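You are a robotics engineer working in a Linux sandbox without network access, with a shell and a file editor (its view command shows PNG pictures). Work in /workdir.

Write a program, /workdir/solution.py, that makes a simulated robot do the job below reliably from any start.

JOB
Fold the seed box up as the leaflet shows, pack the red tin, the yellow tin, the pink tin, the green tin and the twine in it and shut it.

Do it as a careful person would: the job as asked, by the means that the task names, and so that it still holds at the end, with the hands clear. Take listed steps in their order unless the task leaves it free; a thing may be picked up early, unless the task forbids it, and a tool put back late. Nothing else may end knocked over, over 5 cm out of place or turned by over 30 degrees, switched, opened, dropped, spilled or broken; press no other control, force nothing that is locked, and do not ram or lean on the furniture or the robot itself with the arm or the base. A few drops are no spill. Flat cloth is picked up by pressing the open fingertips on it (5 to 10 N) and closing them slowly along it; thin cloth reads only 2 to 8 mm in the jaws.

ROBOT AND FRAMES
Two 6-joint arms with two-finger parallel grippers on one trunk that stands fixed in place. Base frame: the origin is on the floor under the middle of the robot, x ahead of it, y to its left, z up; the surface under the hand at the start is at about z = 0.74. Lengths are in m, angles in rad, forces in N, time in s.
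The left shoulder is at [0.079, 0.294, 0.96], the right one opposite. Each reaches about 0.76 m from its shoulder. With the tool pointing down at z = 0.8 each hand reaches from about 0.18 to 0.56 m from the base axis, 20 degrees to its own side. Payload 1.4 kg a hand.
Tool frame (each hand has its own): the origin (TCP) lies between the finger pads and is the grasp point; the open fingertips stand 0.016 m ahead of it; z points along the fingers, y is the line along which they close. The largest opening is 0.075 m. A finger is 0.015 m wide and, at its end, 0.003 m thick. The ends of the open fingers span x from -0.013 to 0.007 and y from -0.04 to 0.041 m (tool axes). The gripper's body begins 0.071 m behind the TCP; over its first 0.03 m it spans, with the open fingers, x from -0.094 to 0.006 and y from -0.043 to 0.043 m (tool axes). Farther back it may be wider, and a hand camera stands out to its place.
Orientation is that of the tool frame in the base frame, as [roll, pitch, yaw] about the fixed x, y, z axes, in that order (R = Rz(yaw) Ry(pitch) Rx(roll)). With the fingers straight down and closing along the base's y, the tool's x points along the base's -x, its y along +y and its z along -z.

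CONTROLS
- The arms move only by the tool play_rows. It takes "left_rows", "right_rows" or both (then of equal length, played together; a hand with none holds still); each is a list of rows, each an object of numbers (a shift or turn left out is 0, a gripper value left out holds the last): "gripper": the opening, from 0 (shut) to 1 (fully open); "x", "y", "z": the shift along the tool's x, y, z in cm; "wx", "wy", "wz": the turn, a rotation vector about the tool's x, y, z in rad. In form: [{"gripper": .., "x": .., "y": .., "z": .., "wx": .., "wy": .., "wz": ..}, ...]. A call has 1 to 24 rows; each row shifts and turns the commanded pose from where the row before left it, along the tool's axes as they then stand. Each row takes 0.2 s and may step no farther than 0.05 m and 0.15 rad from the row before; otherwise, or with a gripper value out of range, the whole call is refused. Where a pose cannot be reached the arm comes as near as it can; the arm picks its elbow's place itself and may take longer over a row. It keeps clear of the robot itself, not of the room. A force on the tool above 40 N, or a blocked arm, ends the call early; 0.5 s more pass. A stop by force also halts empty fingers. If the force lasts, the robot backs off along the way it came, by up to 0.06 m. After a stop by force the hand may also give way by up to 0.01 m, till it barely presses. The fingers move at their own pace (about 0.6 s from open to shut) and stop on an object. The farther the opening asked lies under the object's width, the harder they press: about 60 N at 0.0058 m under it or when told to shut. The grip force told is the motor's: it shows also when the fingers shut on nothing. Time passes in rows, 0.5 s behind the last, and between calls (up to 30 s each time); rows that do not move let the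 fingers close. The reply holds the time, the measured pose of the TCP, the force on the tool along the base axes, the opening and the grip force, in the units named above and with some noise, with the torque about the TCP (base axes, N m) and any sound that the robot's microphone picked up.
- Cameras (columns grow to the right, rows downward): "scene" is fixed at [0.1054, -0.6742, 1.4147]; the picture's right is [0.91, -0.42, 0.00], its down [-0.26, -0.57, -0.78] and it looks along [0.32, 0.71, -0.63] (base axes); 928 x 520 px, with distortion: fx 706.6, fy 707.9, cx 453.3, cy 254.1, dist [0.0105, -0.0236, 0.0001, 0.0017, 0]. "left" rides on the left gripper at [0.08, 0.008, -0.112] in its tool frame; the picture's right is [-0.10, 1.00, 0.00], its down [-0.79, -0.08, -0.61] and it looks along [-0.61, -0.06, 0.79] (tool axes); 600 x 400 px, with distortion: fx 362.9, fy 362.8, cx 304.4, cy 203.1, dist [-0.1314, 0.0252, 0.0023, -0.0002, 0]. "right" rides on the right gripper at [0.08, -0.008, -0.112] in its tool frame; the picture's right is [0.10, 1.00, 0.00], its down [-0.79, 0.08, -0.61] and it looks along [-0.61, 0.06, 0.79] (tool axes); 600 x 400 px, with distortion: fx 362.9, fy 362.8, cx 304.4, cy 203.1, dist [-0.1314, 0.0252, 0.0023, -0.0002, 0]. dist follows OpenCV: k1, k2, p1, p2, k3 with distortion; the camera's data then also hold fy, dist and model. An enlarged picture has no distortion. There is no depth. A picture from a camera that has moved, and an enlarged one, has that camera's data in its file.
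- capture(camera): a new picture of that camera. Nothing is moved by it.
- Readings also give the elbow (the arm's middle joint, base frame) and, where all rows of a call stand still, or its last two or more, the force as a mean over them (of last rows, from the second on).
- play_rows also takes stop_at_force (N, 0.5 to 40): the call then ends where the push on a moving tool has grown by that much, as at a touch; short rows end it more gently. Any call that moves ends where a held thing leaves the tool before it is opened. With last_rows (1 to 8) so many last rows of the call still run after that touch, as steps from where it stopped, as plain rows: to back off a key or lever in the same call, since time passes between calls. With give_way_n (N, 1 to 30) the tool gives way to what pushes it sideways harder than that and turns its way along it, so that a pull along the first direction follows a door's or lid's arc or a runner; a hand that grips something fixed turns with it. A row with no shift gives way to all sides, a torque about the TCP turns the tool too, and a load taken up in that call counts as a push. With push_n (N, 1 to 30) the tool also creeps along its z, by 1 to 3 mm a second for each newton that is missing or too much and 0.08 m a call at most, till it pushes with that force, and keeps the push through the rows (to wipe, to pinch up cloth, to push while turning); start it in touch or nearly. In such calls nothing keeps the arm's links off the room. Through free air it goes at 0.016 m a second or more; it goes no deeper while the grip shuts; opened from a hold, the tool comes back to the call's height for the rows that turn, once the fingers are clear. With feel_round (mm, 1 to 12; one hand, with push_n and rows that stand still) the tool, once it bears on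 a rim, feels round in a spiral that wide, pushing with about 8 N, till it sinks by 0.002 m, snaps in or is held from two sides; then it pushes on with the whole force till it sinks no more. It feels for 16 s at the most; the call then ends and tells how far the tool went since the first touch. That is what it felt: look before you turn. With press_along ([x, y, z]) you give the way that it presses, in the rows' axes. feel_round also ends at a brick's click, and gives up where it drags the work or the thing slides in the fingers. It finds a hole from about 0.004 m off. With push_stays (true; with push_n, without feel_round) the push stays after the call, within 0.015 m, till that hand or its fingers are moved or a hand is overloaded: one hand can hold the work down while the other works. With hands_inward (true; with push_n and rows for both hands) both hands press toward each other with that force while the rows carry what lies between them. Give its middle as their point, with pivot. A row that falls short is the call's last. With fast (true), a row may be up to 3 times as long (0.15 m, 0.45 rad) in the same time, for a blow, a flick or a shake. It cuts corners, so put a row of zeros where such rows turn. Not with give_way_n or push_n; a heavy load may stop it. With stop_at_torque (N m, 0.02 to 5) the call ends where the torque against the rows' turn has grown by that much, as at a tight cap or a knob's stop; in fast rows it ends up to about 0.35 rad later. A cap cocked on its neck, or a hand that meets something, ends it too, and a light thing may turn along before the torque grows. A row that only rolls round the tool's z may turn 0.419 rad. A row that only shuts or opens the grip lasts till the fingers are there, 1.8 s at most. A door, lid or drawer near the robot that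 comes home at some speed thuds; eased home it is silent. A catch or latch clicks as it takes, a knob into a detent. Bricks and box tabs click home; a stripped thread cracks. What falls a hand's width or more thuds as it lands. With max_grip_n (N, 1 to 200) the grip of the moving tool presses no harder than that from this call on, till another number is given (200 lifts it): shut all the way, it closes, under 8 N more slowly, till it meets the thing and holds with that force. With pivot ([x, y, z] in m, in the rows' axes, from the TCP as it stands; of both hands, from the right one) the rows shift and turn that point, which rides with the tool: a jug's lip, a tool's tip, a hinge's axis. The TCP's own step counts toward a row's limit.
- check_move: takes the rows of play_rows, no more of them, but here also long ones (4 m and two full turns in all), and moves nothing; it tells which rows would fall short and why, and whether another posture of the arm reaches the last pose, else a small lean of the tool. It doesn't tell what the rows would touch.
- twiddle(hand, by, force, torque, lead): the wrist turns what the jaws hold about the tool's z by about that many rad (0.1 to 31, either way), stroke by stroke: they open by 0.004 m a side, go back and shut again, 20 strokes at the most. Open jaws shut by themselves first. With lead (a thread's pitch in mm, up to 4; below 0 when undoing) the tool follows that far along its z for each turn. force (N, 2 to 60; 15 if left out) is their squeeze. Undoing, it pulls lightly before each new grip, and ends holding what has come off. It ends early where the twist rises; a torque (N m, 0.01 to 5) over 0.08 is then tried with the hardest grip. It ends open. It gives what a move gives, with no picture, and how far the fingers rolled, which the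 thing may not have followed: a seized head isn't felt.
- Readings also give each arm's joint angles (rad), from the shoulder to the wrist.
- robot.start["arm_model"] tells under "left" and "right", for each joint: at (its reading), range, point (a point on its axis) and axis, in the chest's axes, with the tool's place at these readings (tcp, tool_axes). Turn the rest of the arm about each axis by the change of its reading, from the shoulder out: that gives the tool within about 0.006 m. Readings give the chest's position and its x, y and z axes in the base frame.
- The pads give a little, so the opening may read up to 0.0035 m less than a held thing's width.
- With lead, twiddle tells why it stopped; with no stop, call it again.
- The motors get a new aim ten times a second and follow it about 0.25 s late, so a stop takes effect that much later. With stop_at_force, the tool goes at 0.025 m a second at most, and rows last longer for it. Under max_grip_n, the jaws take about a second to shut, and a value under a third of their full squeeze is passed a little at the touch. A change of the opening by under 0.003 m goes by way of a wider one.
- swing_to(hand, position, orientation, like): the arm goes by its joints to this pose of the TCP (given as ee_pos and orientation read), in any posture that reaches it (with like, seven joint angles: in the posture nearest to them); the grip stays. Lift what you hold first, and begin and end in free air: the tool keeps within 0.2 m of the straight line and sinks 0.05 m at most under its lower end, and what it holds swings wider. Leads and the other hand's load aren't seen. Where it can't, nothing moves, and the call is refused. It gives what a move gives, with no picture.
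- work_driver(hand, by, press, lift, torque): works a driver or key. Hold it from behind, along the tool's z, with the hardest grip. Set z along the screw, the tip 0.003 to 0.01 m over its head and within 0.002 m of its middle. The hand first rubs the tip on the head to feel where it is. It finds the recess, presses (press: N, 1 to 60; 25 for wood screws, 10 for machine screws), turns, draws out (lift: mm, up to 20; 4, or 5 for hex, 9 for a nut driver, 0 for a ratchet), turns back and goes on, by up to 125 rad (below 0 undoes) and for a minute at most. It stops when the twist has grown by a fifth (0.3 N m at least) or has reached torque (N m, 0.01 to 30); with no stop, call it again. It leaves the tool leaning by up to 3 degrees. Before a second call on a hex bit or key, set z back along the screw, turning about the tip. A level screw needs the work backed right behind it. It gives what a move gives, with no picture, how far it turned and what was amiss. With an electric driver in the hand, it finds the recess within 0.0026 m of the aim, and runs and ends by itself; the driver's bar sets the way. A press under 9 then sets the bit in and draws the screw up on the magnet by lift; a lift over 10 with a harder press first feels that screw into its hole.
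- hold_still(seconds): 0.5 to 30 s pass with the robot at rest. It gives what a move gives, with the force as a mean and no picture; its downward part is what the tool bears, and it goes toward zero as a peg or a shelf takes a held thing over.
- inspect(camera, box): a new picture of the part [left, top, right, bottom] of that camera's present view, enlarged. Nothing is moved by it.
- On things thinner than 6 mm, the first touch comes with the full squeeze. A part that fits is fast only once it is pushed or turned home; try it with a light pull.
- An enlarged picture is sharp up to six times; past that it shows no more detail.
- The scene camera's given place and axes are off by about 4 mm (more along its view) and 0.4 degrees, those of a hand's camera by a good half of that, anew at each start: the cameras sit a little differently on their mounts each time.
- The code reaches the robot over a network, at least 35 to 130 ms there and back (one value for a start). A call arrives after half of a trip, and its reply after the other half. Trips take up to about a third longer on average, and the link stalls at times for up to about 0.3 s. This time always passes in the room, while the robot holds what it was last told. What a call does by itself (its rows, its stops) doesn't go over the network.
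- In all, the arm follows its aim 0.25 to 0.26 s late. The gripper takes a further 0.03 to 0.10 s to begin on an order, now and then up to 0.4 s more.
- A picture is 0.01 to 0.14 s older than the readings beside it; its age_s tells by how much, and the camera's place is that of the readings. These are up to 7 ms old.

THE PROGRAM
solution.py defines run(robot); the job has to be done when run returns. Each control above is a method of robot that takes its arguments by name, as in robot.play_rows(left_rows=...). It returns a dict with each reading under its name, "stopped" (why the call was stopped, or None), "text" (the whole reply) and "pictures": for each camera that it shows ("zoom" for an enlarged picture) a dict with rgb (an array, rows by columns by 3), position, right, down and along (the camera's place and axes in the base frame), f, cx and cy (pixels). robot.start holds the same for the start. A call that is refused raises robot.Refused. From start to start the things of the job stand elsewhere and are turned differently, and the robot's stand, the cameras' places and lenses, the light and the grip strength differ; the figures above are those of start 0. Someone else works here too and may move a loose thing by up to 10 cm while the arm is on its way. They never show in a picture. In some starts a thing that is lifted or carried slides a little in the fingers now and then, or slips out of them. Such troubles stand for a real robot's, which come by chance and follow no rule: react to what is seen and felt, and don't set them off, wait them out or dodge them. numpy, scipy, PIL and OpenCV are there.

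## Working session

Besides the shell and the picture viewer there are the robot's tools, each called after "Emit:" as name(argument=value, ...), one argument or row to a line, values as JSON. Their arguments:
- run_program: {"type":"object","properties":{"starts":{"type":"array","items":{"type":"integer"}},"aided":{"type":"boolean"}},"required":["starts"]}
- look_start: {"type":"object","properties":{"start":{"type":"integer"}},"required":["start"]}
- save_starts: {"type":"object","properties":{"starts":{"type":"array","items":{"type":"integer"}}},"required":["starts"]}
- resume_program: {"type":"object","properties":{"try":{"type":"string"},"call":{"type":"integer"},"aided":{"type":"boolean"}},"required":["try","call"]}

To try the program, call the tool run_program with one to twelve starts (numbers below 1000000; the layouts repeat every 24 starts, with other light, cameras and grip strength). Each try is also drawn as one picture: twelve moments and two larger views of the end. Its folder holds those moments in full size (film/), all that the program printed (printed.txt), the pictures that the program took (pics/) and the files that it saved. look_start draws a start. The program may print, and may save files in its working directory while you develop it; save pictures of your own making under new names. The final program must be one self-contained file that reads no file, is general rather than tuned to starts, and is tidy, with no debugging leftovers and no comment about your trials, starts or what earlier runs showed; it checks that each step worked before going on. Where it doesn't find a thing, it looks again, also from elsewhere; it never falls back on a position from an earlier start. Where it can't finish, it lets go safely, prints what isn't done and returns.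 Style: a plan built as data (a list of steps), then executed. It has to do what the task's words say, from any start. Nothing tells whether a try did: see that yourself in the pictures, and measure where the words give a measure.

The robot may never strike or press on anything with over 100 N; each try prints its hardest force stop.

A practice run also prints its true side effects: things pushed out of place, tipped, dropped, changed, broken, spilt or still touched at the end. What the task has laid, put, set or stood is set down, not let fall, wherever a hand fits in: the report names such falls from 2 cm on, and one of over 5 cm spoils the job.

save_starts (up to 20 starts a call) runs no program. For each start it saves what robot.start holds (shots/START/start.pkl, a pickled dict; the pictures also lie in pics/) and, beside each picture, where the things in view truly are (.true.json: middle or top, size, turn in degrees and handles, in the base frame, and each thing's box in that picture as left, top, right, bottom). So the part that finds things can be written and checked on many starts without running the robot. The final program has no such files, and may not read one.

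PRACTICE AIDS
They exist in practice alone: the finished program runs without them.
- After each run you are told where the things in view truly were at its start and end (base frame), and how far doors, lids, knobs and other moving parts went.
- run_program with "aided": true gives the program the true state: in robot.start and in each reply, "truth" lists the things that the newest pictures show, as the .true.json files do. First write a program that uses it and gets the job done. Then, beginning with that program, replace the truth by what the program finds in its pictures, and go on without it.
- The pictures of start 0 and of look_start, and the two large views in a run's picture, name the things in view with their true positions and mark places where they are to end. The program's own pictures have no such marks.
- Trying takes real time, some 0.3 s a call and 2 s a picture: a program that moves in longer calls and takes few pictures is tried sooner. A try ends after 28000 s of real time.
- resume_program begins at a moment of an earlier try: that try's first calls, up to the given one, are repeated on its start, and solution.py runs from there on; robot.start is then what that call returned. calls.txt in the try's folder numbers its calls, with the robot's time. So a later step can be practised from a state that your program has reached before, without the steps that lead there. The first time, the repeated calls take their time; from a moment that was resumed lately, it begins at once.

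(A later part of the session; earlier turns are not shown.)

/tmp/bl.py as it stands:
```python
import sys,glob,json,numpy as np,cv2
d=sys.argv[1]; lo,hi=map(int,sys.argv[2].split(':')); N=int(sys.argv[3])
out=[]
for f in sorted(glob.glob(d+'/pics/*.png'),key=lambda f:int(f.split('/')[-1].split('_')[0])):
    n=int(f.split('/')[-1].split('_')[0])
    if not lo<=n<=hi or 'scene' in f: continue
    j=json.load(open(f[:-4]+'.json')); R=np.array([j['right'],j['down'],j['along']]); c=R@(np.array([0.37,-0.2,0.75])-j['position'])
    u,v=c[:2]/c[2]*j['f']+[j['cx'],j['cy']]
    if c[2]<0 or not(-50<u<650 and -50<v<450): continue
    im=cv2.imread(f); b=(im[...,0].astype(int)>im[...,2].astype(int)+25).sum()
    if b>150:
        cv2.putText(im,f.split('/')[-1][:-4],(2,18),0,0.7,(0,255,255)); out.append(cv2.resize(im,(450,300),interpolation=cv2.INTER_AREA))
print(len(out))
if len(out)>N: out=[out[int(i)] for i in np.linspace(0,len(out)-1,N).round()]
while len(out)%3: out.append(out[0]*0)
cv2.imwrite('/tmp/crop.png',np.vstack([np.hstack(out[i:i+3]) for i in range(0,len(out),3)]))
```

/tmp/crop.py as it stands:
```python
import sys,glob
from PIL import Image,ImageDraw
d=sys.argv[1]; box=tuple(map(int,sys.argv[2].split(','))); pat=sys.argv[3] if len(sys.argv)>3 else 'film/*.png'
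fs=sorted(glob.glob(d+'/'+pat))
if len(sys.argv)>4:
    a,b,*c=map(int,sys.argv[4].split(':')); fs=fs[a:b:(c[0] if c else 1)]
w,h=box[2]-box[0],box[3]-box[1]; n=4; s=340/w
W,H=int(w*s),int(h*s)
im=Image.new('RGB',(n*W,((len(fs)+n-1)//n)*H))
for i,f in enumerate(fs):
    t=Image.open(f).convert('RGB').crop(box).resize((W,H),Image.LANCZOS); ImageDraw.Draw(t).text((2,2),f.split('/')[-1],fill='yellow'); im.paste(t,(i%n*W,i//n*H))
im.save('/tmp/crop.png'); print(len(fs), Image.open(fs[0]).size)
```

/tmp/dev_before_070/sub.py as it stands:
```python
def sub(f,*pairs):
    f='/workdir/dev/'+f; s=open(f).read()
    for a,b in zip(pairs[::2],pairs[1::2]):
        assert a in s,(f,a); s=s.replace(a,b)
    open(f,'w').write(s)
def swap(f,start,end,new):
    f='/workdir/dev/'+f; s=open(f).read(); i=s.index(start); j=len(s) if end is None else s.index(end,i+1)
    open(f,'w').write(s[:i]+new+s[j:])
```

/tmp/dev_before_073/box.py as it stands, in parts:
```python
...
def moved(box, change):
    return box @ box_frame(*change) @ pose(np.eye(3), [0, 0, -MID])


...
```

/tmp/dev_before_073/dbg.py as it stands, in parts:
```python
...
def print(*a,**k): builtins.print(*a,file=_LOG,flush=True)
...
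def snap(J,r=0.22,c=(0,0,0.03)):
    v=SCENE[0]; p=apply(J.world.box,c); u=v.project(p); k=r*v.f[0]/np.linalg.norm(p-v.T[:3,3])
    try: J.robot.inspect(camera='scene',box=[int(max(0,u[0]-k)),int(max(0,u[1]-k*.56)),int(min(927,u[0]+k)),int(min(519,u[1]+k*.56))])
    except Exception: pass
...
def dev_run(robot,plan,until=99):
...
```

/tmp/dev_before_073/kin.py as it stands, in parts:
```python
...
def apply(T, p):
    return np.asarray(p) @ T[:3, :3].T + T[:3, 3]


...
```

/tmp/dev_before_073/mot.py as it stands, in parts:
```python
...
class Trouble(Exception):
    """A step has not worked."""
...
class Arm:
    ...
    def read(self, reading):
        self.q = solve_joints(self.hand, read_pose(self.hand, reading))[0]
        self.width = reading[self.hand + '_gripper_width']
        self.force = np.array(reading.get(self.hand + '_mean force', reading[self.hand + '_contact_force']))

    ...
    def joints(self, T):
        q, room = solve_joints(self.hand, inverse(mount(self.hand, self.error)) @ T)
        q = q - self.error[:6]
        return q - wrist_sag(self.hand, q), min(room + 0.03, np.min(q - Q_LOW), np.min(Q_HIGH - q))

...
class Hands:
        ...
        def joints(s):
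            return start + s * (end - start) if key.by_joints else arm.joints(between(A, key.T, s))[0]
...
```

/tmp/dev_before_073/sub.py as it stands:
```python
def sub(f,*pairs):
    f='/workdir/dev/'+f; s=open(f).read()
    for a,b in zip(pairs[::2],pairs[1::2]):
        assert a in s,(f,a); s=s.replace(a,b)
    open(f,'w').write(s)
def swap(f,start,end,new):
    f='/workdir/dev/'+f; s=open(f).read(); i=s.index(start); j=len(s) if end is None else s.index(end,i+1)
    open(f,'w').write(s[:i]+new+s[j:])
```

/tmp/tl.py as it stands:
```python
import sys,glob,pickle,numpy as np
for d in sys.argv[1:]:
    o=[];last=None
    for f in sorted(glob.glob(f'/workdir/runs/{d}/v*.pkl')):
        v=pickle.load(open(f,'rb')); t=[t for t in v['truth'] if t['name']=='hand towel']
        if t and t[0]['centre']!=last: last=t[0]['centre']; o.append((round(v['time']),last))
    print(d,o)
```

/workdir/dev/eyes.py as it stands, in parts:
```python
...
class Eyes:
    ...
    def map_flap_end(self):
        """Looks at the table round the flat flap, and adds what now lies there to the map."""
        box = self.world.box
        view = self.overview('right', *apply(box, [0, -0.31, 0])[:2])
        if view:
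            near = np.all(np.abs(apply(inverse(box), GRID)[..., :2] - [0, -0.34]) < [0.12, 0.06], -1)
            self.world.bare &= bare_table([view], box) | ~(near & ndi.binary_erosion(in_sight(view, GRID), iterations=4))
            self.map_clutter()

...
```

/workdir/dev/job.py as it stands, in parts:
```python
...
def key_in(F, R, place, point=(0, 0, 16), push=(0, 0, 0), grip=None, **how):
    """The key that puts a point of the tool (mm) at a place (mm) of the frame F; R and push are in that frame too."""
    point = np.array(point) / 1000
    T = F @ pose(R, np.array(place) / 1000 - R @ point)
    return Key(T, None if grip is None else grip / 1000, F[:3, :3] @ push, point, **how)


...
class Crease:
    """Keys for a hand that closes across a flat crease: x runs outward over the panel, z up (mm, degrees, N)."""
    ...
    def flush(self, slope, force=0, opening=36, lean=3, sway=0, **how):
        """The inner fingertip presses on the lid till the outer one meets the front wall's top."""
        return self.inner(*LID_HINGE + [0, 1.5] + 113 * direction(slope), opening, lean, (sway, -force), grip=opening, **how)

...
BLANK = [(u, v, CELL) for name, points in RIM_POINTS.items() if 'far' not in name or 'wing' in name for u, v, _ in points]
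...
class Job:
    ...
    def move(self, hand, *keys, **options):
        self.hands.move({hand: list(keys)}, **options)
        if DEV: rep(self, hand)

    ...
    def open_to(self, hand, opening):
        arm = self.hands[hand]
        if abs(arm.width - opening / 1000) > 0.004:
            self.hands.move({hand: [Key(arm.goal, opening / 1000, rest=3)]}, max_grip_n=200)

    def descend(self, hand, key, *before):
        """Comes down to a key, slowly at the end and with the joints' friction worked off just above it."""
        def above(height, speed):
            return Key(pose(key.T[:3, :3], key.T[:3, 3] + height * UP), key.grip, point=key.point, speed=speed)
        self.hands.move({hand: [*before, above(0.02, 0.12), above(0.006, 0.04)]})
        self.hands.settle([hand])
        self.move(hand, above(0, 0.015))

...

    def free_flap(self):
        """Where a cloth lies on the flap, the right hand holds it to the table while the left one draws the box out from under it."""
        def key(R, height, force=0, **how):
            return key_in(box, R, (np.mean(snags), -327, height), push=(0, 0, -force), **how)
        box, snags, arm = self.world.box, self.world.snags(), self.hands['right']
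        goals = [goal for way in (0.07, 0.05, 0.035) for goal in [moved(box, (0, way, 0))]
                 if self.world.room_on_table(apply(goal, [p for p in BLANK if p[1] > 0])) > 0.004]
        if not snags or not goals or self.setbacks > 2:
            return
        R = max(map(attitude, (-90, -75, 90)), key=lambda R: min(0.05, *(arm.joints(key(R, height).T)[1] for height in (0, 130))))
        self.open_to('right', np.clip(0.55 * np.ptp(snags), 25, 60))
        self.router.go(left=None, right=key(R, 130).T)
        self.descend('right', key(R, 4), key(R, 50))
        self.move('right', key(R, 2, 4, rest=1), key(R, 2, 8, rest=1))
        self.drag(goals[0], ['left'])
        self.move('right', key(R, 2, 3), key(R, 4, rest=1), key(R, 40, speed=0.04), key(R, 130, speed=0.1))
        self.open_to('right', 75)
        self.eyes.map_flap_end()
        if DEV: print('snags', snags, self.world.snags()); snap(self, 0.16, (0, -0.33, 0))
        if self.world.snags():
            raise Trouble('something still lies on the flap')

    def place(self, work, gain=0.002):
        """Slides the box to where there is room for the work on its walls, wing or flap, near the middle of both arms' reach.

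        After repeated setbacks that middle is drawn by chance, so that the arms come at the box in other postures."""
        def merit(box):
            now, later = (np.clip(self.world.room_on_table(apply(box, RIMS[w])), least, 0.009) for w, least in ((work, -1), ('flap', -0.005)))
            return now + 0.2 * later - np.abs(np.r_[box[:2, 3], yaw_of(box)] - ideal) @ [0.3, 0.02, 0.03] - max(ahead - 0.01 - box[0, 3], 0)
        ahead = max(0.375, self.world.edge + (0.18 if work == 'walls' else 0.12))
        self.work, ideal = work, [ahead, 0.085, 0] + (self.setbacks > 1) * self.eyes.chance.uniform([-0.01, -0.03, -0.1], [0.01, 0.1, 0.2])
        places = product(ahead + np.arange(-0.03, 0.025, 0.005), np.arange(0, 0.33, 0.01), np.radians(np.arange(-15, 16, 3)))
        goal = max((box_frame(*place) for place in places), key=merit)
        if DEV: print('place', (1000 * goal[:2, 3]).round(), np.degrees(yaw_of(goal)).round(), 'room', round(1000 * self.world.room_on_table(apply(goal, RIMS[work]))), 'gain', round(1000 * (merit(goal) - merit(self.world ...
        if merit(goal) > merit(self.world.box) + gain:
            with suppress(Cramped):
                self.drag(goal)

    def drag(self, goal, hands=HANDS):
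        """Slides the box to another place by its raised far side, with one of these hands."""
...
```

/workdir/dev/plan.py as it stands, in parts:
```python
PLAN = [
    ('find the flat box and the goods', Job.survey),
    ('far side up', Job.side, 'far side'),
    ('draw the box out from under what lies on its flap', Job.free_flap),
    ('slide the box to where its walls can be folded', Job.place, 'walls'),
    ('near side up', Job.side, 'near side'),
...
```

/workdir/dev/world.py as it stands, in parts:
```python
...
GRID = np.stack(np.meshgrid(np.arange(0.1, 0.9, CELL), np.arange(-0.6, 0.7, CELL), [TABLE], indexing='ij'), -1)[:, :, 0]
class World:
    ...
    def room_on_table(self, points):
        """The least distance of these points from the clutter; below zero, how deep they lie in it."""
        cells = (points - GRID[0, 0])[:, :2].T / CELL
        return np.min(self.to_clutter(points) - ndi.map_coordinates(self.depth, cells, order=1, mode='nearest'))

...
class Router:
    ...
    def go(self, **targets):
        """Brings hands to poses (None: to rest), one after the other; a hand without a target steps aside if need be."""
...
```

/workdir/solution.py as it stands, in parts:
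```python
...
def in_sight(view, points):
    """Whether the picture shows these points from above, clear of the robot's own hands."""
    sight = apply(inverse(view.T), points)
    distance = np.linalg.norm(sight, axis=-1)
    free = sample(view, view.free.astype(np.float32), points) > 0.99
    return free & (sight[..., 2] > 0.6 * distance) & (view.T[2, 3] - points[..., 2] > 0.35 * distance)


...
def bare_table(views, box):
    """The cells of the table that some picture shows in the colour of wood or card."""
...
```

View /tmp/crop.png

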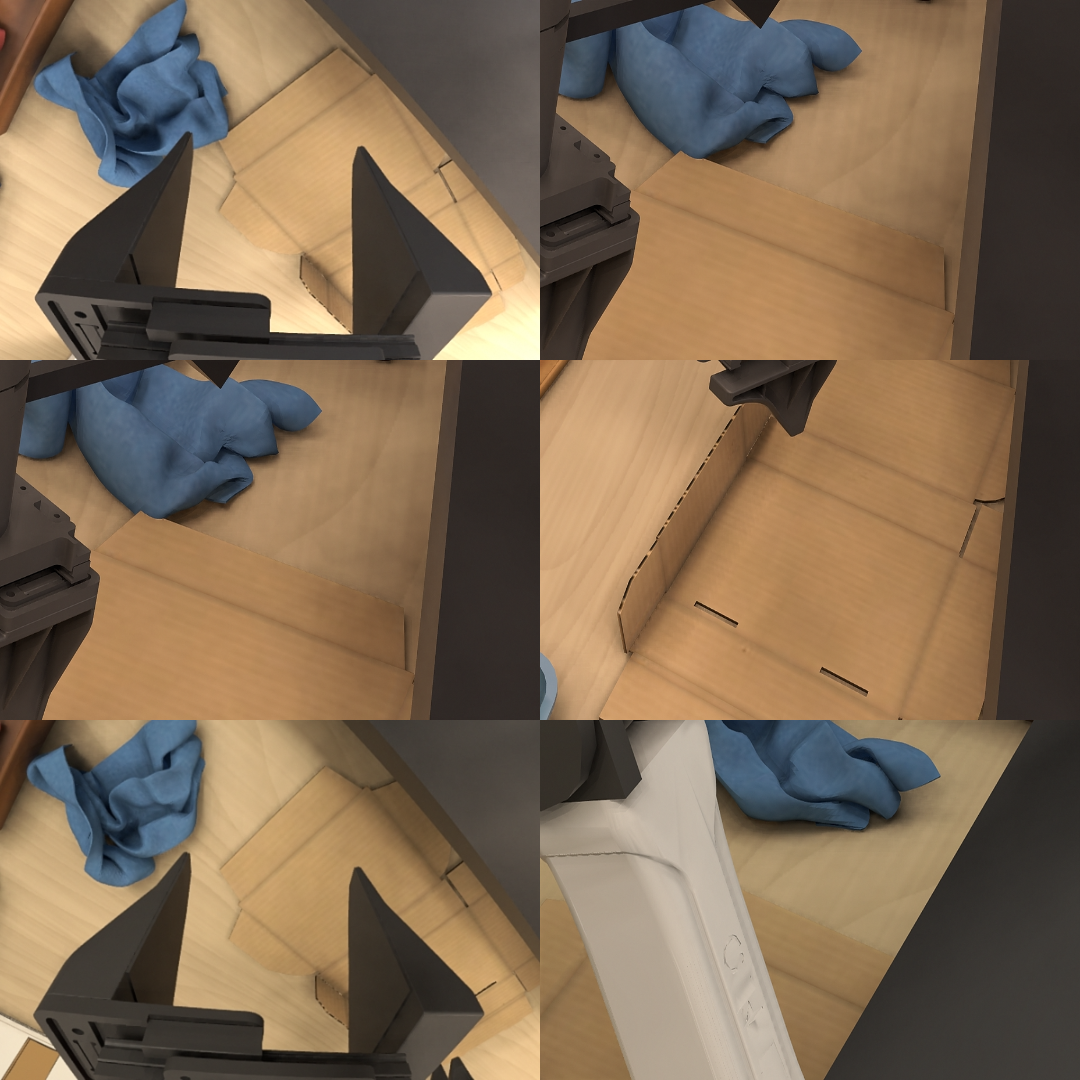

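```bash
cd /workdir; python3 /tmp/crop.py runs/073_start23 270,100,470,280 'film/*.png' 4:12; cp /tmp/crop.png /tmp/c1.png; python3 /tmp/tw.py runs/073_start23 0.22,0.44,-0.33,-0.11 6 0:999 3
```

```text
8 (640, 400)
16
```

View /tmp/c1.png

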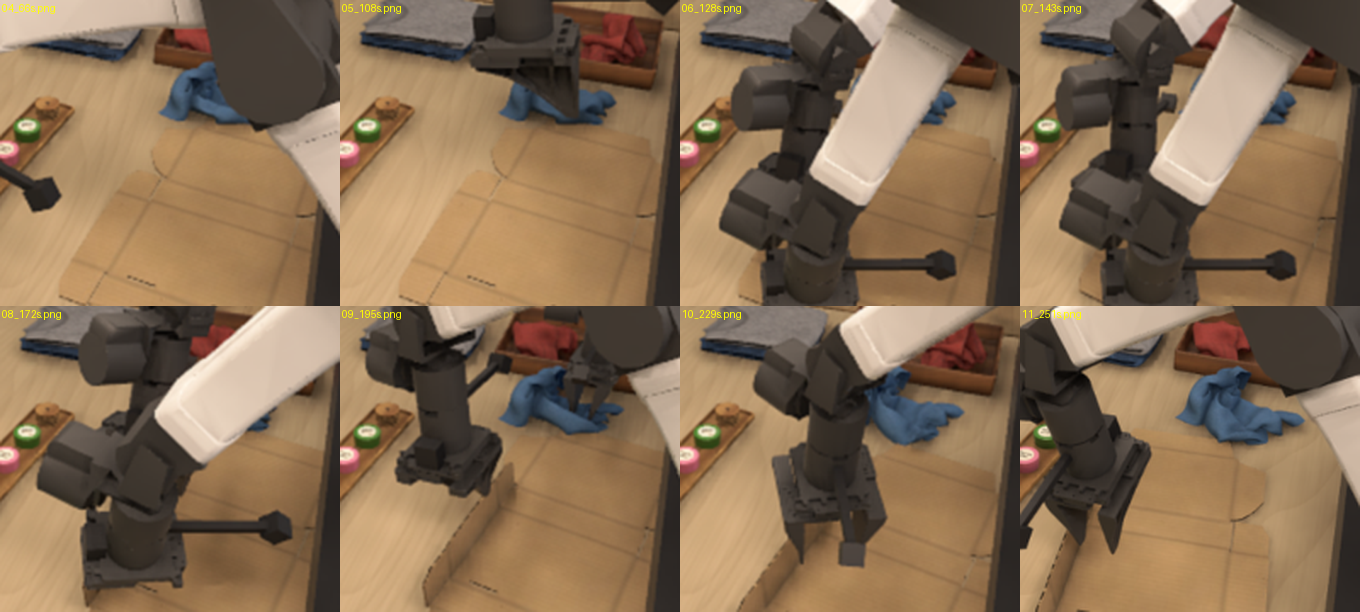

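View /tmp/crop.png

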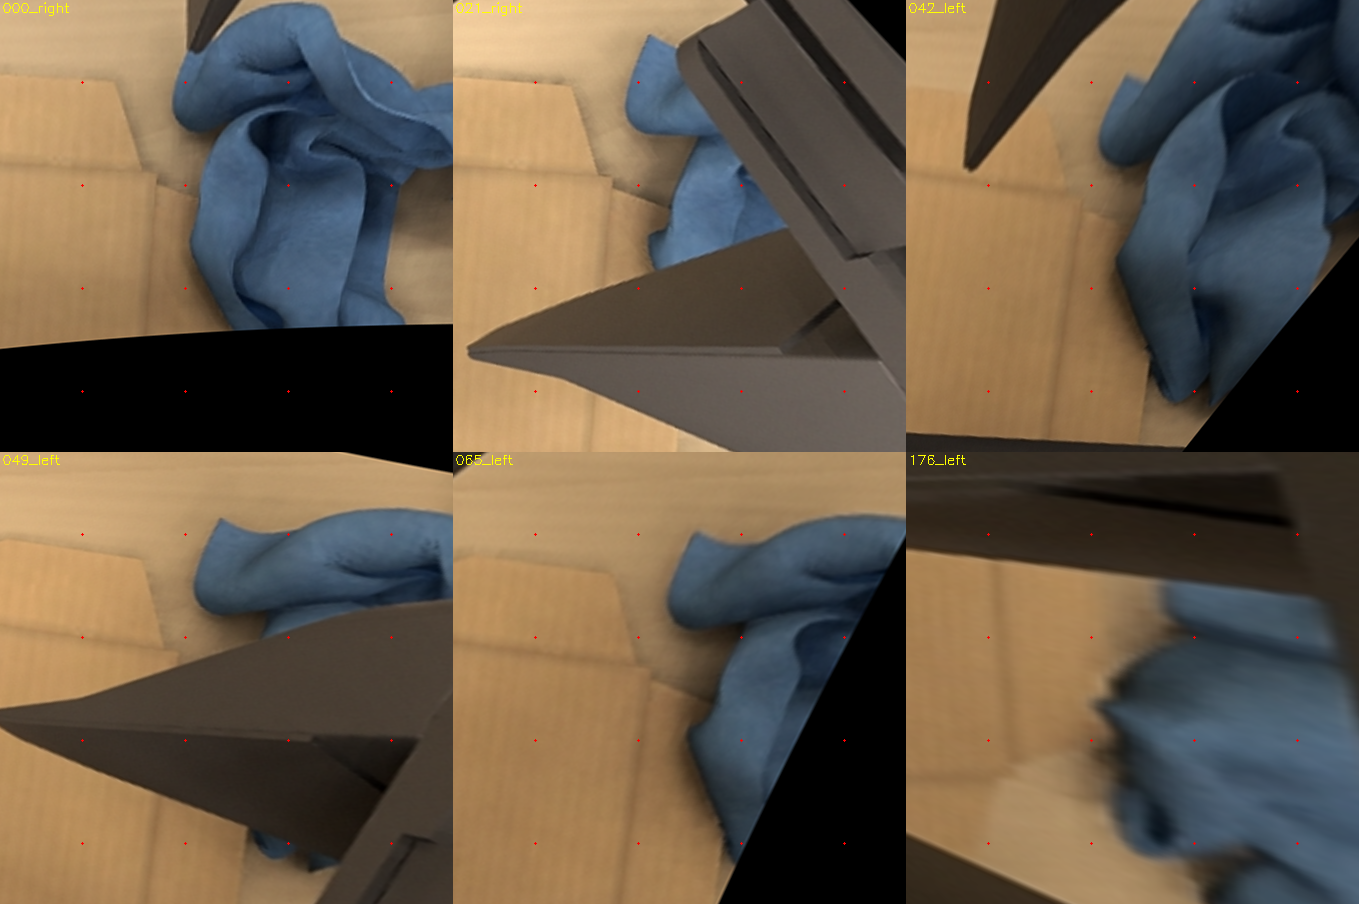

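```bash
cd /workdir/dev; python3 - <<'E'
exec(open('/workdir/dev/sub.py').read())
swap('job.py','    def free_flap(self):','    def place(self','''    def free_flap(self):
        """Where a cloth lies on the flap, the right hand holds it to the table while the left one draws the box out from under it.

        The cloth's edge is then slid back a little."""
        def key(R, height, force=0, back=0, **how):
            return key_in(box, R, (np.mean(snags), -327 - back, height), push=(0, -0.6 * force * bool(back), -force), **how)
        box, snags, arm = self.world.box, self.world.snags(), self.hands['right']
        if not snags or self.setbacks > 2:
            return
        goals = [goal for way in (0.07, 0.05, 0.035) for goal in [moved(box, (0, way, 0))]
                 if self.world.room_on_table(apply(goal, [p for p in BLANK if p[1] > 0])) > 0.004]
        R = max(map(attitude, (-90, -75, 90)), key=lambda R: min(0.05, *(arm.joints(key(R, height).T)[1] for height in (0, 130))))
        self.open_to('right', np.clip(0.55 * np.ptp(snags), 25, 60))
        self.router.go(left=None, right=key(R, 130).T)
        self.descend('right', key(R, 4), key(R, 50))
        self.move('right', key(R, 2, 4, rest=1), key(R, 2, 8, rest=1))
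        if goals:
            with suppress(Cramped):
                self.drag(goals[0], ['left'])
        back = 15 if goals else 25
        self.move('right', key(R, 2, 5, 1), key(R, 2, 5, back, speed=0.03, rest=1))
        self.move('right', key(R, 4, 0, back, rest=1), key(R, 40, 0, back, speed=0.04), key(R, 130, 0, back, speed=0.1))
        self.open_to('right', 75)
        self.eyes.map_flap_end()
        if DEV: print('snags', snags, self.world.snags()); snap(self, 0.16, (0, -0.33, 0))
        if self.world.snags():
            raise Trouble('something still lies on the flap')

''')
sub('eyes.py','''        """Looks at the table round the flat flap, and adds what now lies there to the map."""''','''        """Maps the table round the flat flap anew."""''',
'''            self.world.bare &= bare_table([view], box) | ~(near & ndi.binary_erosion(in_sight(view, GRID), iterations=4))
''','''            near &= ndi.binary_erosion(in_sight(view, GRID), iterations=3)
            self.world.bare[near] = bare_table([view], box)[near]
''')
E
cat > d9.py <<'E'
def run(robot):
    st=os.getcwd().split('start')[-1]; done=[]
    tuck=Job.tuck_flap; flush=Crease.flush
    def tuck1(J,*a):
        if not done: done.append(1); raise Trouble('FORCED before tuck')
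        tuck(J,*a)
    def flush1(c,slope,force=0,*a,**k):
        if not done and (slope,force)==(4,4): done.append(1); raise Trouble('FORCED before flush')
        return flush(c,slope,force,*a,**k)
    if st=='23': Job.tuck_flap=tuck1
    if st=='75': Crease.flush=flush1
    dev_run(robot,PLAN,4 if st=='15' else 99)
E
./mk d9
```

```text
(no output)
```

Emit:
run_program(
  starts=[23,75,15],
  aided=true,
)

```text
start 23: the program ran to its end; ended at 2553 s after 1431 calls; force stops 0; side effects: hand towel was pushed out of place; picture: runs/074_start23/film.png
truly, at the start (base frame, m): seed box middle [0.289, 0.086, 0.742], turned 174.0 degrees; red tin middle [0.623, 0.116, 0.755], turned -37.0 degrees; seed box inside top [0.289, 0.084, 0.743], turned 174.0 degrees; yellow tin middle [0.614, 0.05, 0.755], turned -20.0 degrees; pink tin middle [0.605, -0.015, 0.755], turned -3.0 degrees; green tin middle [0.597, -0.08, 0.755], turned 14.0 degrees; twine middle [0.588, -0.146, 0.756], turned -97.0 degrees; seed box lid middle [0.268, -0.113, 0.742], turned to 0.7 degrees (shut 90.0, open 0.0); seed box left lid wing middle [0.378, -0.128, 0.742], turned to -0.0 degrees (shut 90.0, open 0.0); seed box lid flap middle [0.258, -0.204, 0.744], turned to 0.1 degrees (shut 90.0, open 0.0); seed box back wall middle [0.278, -0.016, 0.742], turned to 0.0 degrees (shut 90.0, open 0.0); hand towel middle [0.34, -0.267, 0.76]; seed box left back ear middle [0.4, -0.029, 0.741], turned to 0.0 degrees (shut 90.0, open 0.0); seed box right lid wing middle [0.157, -0.104, 0.742], turned to -0.0 degrees (shut 90.0, open 0.0); seed box front wall middle [0.3, 0.187, 0.742], turned to -0.0 degrees (shut 90.0, open 0.0); seed box wall top middle [0.304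, 0.216, 0.742], turned to 0.0 degrees (shut 90.0, open 0.0)
truly, at the end (base frame, m): seed box middle [0.34, 0.235, 0.742], turned -170.0 degrees; red tin middle [0.299, 0.188, 0.753], turned -100.0 degrees; seed box inside top [0.341, 0.233, 0.743], turned -170.0 degrees; yellow tin middle [0.286, 0.247, 0.753], turned -69.0 degrees; pink tin middle [0.387, 0.264, 0.753], turned 38.0 degrees; green tin middle [0.389, 0.199, 0.753], turned 86.0 degrees; twine middle [0.341, 0.218, 0.754], turned -89.0 degrees; seed box wall top middle [0.328, 0.307, 0.793], turned to 85.5 degrees (shut 90.0, open 0.0); seed box front wall middle [0.328, 0.311, 0.767], turned to 89.4 degrees (shut 90.0, open 0.0); seed box inner wall middle [0.329, 0.304, 0.768], turned to 93.6 degrees (shut 90.0, open 0.0); seed box left side middle [0.436, 0.251, 0.767], turned to 88.9 degrees (shut 90.0, open 0.0); seed box right front ear middle [0.262, 0.296, 0.767], turned to 89.6 degrees (shut 90.0, open 0.0); seed box right side middle [0.245, 0.219, 0.767], turned to 89.1 degrees (shut 90.0, open 0.0); seed box left back ear middle [0.42, 0.172, 0.768], turned to 86.5 degrees (shut 90.0, open 0.0); red sock middle [0.264, -0.469, 0.767]; green t-shirt middle [0.56, 0.458, 0.779]
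truly, parts that move: seed box lid turns from 90 (shut) to 0 (open) degrees: 0.7 at the start, -0.1 to 1.3 on the way, 0 at the end; seed box left lid wing turns from 90 (shut) to 0 (open) degrees: -0 at the start, -0 to 172 on the way, 102 at the end; seed box lid flap turns from 90 (shut) to 0 (open) degrees: 0.1 at the start, -2.5 to 7.2 on the way, -0.1 at the end; seed box back wall turns from 90 (shut) to 0 (open) degrees: 0 at the start, -2.2 to 1 on the way, -0 at the end; seed box left back ear turns from 90 (shut) to 0 (open) degrees: 0 at the start, -9.7 to 148.7 on the way, 86.5 at the end; seed box right lid wing turns from 90 (shut) to 0 (open) degrees: -0 at the start, -0 to 172 on the way, 102 at the end; seed box front wall turns from 90 (shut) to 0 (open) degrees: -0 at the start, -2.1 to 91.2 on the way, 89.4 at the end; seed box wall top turns from 90 (shut) to 0 (open) degrees: 0 at the start, -0.1 to 90.3 on the way, 85.5 at the end

start 75: the program ran to its end; ended at 1486 s after 803 calls; force stops 0; side effects: none; picture: runs/074_start75/film.png
truly, at the start (base frame, m): seed box middle [0.305, -0.009, 0.742], turned 180.0 degrees; red tin middle [0.553, -0.126, 0.755], turned 143.0 degrees; seed box inside top [0.305, -0.011, 0.743], turned 180.0 degrees; yellow tin middle [0.561, -0.061, 0.755], turned 160.0 degrees; pink tin middle [0.569, 0.005, 0.755], turned 177.0 degrees; green tin middle [0.577, 0.07, 0.755], turned -166.0 degrees; twine middle [0.585, 0.136, 0.756], turned 83.0 degrees; red sock middle [0.264, -0.569, 0.767]; red sock middle [0.397, -0.565, 0.765]; dark wooden tray middle [0.328, -0.565, 0.76], turned -90.0 degrees; seed box wall top middle [0.305, 0.122, 0.742], turned to 0.0 degrees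 (shut 90.0, open 0.0); seed box front wall middle [0.305, 0.093, 0.742], turned to -0.0 degrees (shut 90.0, open 0.0); seed box inner wall middle [0.305, 0.15, 0.742], turned to 0.0 degrees (shut 90.0, open 0.0); seed box left front ear middle [0.427, 0.093, 0.742], turned to -0.0 degrees (shut 90.0, open 0.0); hand towel middle [0.34, -0.367, 0.76]; seed box left side middle [0.427, -0.01, 0.742], turned to -0.0 degrees (shut 90.0, open 0.0)
truly, at the end (base frame, m): seed box middle [0.381, 0.133, 0.741], turned 175.0 degrees; hand towel middle [0.359, -0.371, 0.751]; red sock middle [0.264, -0.569, 0.767]; red sock middle [0.397, -0.565, 0.765]; dark wooden tray middle [0.328, -0.565, 0.76], turned -90.0 degrees; seed box right front ear middle [0.321, 0.211, 0.767], turned to 89.6 degrees (shut 90.0, open 0.0); seed box wall top middle [0.388, 0.206, 0.793], turned to 87.3 degrees (shut 90.0, open 0.0); seed box front wall middle [0.388, 0.209, 0.767], turned to 89.5 degrees (shut 90.0, open 0.0); seed box inner wall middle [0.387, 0.202, 0.768], turned to 92.1 degrees (shut 90.0, open 0.0); seed box lid flap middle [0.387, 0.198, 0.765], turned to 84.8 degrees (shut 90.0, open 0.0); seed box right side middle [0.285, 0.141, 0.767], turned to 89.7 degrees (shut 90.0, open 0.0); seed box right lid wing middle [0.291, 0.136, 0.77], turned to 95.9 degrees (shut 90.0, open 0.0); folded grey t-shirt middle [0.623, -0.535, 0.771], turned -89.0 degrees; green t-shirt middle [0.597, 0.333, 0.779]; seed box lid middle [0.381, 0.126, 0.789], turned to 94.8 degrees (shut 90.0, open 0.0); folded blue t-shirt middle [0.633, -0.531, 0.75], turned -91.0 degrees
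truly, parts that move: seed box wall top turns from 90 (shut) to 0 (open) degrees: 0 at the start, -0.1 to 88.4 on the way, 87.3 at the end; seed box front wall turns from 90 (shut) to 0 (open) degrees: -0 at the start, -1.4 to 90.7 on the way, 89.5 at the end; seed box inner wall turns from 90 (shut) to 0 (open) degrees: 0 at the start, 0 to 122 on the way, 92.1 at the end; seed box left front ear turns from 90 (shut) to 0 (open) degrees: -0 at the start, -10.4 to 152 on the way, 89.6 at the end; seed box left side turns from 90 (shut) to 0 (open) degrees: -0 at the start, -0 to 141.1 on the way, 89.7 at the end; seed box right front ear turns from 90 (shut) to 0 (open) degrees: -0 at the start, -18 to 152 on the way, 89.6 at the end; seed box right side turns from 90 (shut) to 0 (open) degrees: 0 at the start, 0 to 142.7 on the way, 89.7 at the end; seed box lid flap turns from 90 (shut) to 0 (open) degrees: 0.1 at the start, -2.8 to 110.7 on the way, 84.8 at the end

start 15: the program ran to its end; ended at 298 s after 180 calls; force stops 0; side effects: none; picture: runs/074_start15/film.png
truly, at the start (base frame, m): seed box middle [0.333, 0.109, 0.742], turned 176.0 degrees; red tin middle [0.552, -0.148, 0.755], turned 123.0 degrees; seed box inside top [0.333, 0.107, 0.743], turned 176.0 degrees; yellow tin middle [0.582, -0.089, 0.755], turned 140.0 degrees; pink tin middle [0.612, -0.031, 0.755], turned 157.0 degrees; green tin middle [0.642, 0.028, 0.755], turned 174.0 degrees; twine middle [0.672, 0.087, 0.756], turned 63.0 degrees; seed box front wall middle [0.341, 0.211, 0.742], turned to -0.0 degrees (shut 90.0, open 0.0); seed box right side middle [0.211, 0.118, 0.742], turned to 0.0 degrees (shut 90.0, open 0.0); seed box back wall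 middle [0.325, 0.007, 0.742], turned to 0.1 degrees (shut 90.0, open 0.0); seed box wall top middle [0.343, 0.239, 0.742], turned to 0.0 degrees (shut 90.0, open 0.0); seed box left side middle [0.455, 0.099, 0.742], turned to -0.0 degrees (shut 90.0, open 0.0); seed box right front ear middle [0.219, 0.22, 0.742], turned to -0.0 degrees (shut 90.0, open 0.0); seed box right back ear middle [0.204, 0.016, 0.741], turned to 0.0 degrees (shut 90.0, open 0.0); seed box inner wall middle [0.345, 0.268, 0.742], turned to 0.0 degrees (shut 90.0, open 0.0); seed box left front ear middle [0.463, 0.202, 0.742], turned to -0.0 degrees (shut 90.0, open 0.0)
truly, at the end (base frame, m): seed box middle [0.38, 0.159, 0.742], turned -172.0 degrees; red tin middle [0.552, -0.148, 0.755], turned 123.0 degrees; seed box inside top [0.381, 0.157, 0.743], turned -172.0 degrees; yellow tin middle [0.582, -0.089, 0.755], turned 140.0 degrees; pink tin middle [0.612, -0.031, 0.755], turned 157.0 degrees; green tin middle [0.642, 0.028, 0.755], turned 174.0 degrees; twine middle [0.672, 0.087, 0.756], turned 63.0 degrees; seed box left side middle [0.481, 0.173, 0.767], turned to 78.4 degrees (shut 90.0, open 0.0); seed box left back ear middle [0.495, 0.072, 0.766], turned to -0.6 degrees (shut 90.0, open 0.0); seed box back wall middle [0.394, 0.058, 0.742], turned to -0.0 degrees (shut 90.0, open 0.0); seed box left front ear middle [0.467, 0.274, 0.767], turned to 1.2 degrees (shut 90.0, open 0.0); seed box front wall middle [0.367, 0.261, 0.742], turned to 0.0 degrees (shut 90.0, open 0.0); seed box wall top middle [0.363, 0.289, 0.742], turned to -0.0 degrees (shut 90.0, open 0.0); seed box right side middle [0.259, 0.143, 0.742], turned to 0.2 degrees (shut 90.0, open 0.0); seed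 box inner wall middle [0.359, 0.317, 0.742], turned to 0.0 degrees (shut 90.0, open 0.0); seed box lid middle [0.407, -0.038, 0.742], turned to 0.0 degrees (shut 90.0, open 0.0)
truly, parts that move: seed box front wall turns from 90 (shut) to 0 (open) degrees: -0 at the start, -0.2 to 0.1 on the way, 0 at the end; seed box right side turns from 90 (shut) to 0 (open) degrees: 0 at the start, 0 to 0.2 on the way, 0.2 at the end; seed box back wall turns from 90 (shut) to 0 (open) degrees: 0.1 at the start, -0.2 to 4.7 on the way, -0 at the end; seed box wall top turns from 90 (shut) to 0 (open) degrees: 0 at the start, 0 to 0 on the way, -0 at the end; seed box left side turns from 90 (shut) to 0 (open) degrees: -0 at the start, -0 to 134.6 on the way, 78.4 at the end; seed box right front ear turns from 90 (shut) to 0 (open) degrees: -0 at the start, -0 to 0.1 on the way, 0.1 at the end; seed box right back ear turns from 90 (shut) to 0 (open) degrees: 0 at the start, 0 to 4.5 on the way, 1.3 at the end; seed box inner wall turns from 90 (shut) to 0 (open) degrees: 0 at the start, 0 to 0 on the way, 0 at the end
```

```bash
cd /workdir; W=130 dev/sm 074 23 75 15; python3 /tmp/tl.py 074_start23 074_start75 074_start15; for s in 23 75 15; do grep -E "^snags|^place" runs/074_start$s/log.txt | head -12 | cut -c1-160; ls -l --time-style=+%T runs/074_start$s/ck_* | awk '{print $7,$6}' | sed 's/.*ck_//; s/_.*pkl//' | sort -n | tr '\n' ';'; echo; done; ls -l --time-style=+%T runs/072_start*/film.png | awk '{print $7,$6}'; ps aux --sort=-%cpu | head -4 | cut -c1-150; python3 /tmp/bl.py runs/074_start23 100:9999 12
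```

```text
## 23: 0:101 1:179 
   (2) [<1896 in free_flap>] something still lies on the flap | 
2:88 
   (3) [<1912 in place>, <1933 in drag>, <1605 in look>] the box has shifted | 
3:42 4:81 5:44 6:44 7:43 8:43 9:102 10:51 11:80 12:2 
   (13) [<2119 in wing>, <1823 in raise_panel>, <1741 in lift_edge>] stopped in row 4 (right hand): the arm was blocked (hand on s
13:102 14:1 
   (15) [<2159 in flap>] the flap does not stay up | 

   (15) [<2148 in flap>, <1789 in check_grip>] the flap is not in the jaws | 
15:446 16:33 17:28 18:33 19:27 20:26 
   (21) [<2352 in shut>, <2399 in swing_lid>] the lid has sprung back | 

   (21) [<2352 in shut>, <2399 in swing_lid>] the lid has sprung back | 

   (21) [<2352 in shut>, <2399 in swing_lid>] the lid has sprung back | 

   (21) [<2352 in shut>, <2399 in swing_lid>] the lid has sprung back | 

   (21) [<2352 in shut>, <2399 in swing_lid>] the lid has sprung back | 

   (21) [<2352 in shut>, <2399 in swing_lid>] the lid has sprung back | 

   (21) [<2352 in shut>, <2399 in swing_lid>] the lid has sprung back | 

   (21) [<2352 in shut>, <2399 in swing_lid>] the lid has sprung back | 

   (21) [<2350 in shut>, <1692 in make_room>, <1942 in drag>] the box does not look as expected | 
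GIVEN UP
## 75: 0:106 
   (1) [<1968 in side>, <1825 in raise_panel>, <1605 in look>] the box has shifted | 
1:152 2:46 3:20 4:88 5:48 6:39 7:45 8:46 9:104 10:49 11:145 12:22 13:82 14:1 15:125 16:33 17:26 18:36 19:26 20:25 
   (21) [<2353 in shut>, <2436 in tuck_flap>, <2550 in flush1>] FORCED before flush | 

   (21) [<1854 in recover>, <680 in go>] no free way for the arms | 
21:219 DONE
## 15: 0:99 1:135 2:42 3:22 
074_start23 [(12, [0.34, -0.267, 0.76]), (302, [0.331, -0.269, 0.758]), (313, [0.333, -0.261, 0.758]), (326, [0.331, -0.268, 0.758]), (365, [0.329, -0.273, 0.758]), (524, [0.396, -0.24, 0.756]), (833, [0.395, -0.24, 0.756]), (1080, [0.399, -0.233, 0.755]), (1130, [0.4, -0.238, 0.755]), (1186, [0.402, -0.237, 0.754]), (1322, [0.399, -0.224, 0.754]), (1518, [0.414, -0.225, 0.754]), (1604, [0.414, -0.225, 0.753]), (1746, [0.423, -0.205, 0.75]), (1859, [0.425, -0.173, 0.748]), (1932, [0.431, -0.154, 0.749]), (1998, [0.431, -0.153, 0.749]), (2036, [0.428, -0.16, 0.749]), (2116, [0.419, -0.125, 0.753]), (2158, [0.43, -0.126, 0.753]), (2227, [0.433, -0.122, 0.753]), (2266, [0.45, -0.141, 0.753]), (2345, [0.446, -0.129, 0.754]), (2387, [0.382, -0.051, 0.752])]
074_start75 [(2, [0.34, -0.367, 0.76]), (279, [0.347, -0.365, 0.754]), (289, [0.355, -0.352, 0.75]), (554, [0.359, -0.371, 0.751])]
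074_start15 [(13, [0.34, -0.266, 0.76]), (252, [0.341, -0.266, 0.755])]
snags [60, 65, 70, 75] [60, 65, 70]
snags [15, 20, 25, 30, 35, 40, 45, 50, 55, 60, 65, 70, 75] []
place [375. 140.] 6.0 room 11 gain 92.1
place [375. 140.] 6.0 room 11 gain 120.9
place [375. 140.] 6.0 room 11 gain -0.0
place [375. 140.] 0.0 room 26 gain 1.5
place [375. 140.] 0.0 room 26 gain 1.6
place [375. 140.] 0.0 room 13 gain 1.1
place [375. 140.] 0.0 room 13 gain 13.5
place [380. 140.] 9.0 room 10 gain 5.3
place [375. 140.] 0.0 room 13 gain 7.1
1 15:37:44;2 15:42:19;3 15:45:38;4 15:46:35;5 15:48:42;6 15:49:56;7 15:51:06;8 15:52:10;9 15:53:06;10 15:55:40;11 15:56:39;12 15:58:41;13 15:58:43;14 16:00:48;15 16:00:50;16 16:22:22;17 16:23:11;18 16:23:52;19 16:24:41;20 16:25:23;21 16:26:05;
snags [-75, -70, -65, -60, -55, -50, -45, -40, -35, -30, -25, -20, -15, -10, -5, 0, 5, 10, 15, 20, 25, 30, 35, 40, 45, 50, 55, 60, 65, 70, 75] []
place [375.  40.] -15.0 room 6 gain 128.1
place [375. 120.] -6.0 room 8 gain 72.6
place [375.  80.] 0.0 room 22 gain 5.2
place [380.  70.] 6.0 room 10 gain 6.9
1 15:37:57;2 15:41:24;3 15:43:37;4 15:44:42;5 15:47:24;6 15:48:30;7 15:49:44;8 15:50:52;9 15:51:56;10 15:54:34;11 15:55:27;12 15:58:49;13 15:59:15;14 16:01:21;15 16:01:23;16 16:05:56;17 16:06:50;18 16:07:35;19 16:08:29;20 16:09:11;21 16:10:02;22 16:18:47;
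snags [-30, -25, -20, 60, 65, 70] []
place [375. 150.] 6.0 room 9 gain 73.4
1 15:37:54;2 15:41:09;3 15:43:17;4 15:43:50;
runs/072_start22/film.png 00:00:00
runs/072_start23/film.png 00:00:00
runs/072_start42/film.png 00:00:00
runs/072_start72/film.png 00:00:00
runs/072_start73/film.png 00:00:00
runs/072_start75/film.png 00:00:00
runs/072_start76/film.png 00:00:00
runs/072_start78/film.png 00:00:00
runs/072_start81/film.png 00:00:00
runs/072_start82/film.png 00:00:00
USER       PID %CPU %MEM    VSZ   RSS TTY      STAT START   TIME COMMAND
root         1  0.5  0.3  65816 13404 ?        S<Ll 12:22   1:24 /process_api --firecracker-init --addr 0.0.0.0:2024 --max-ws-buffer-size 32768 --bloc
root       439  0.3  0.0      0     0 ?        I    12:22   1:05 [kdamond.0]
96
```

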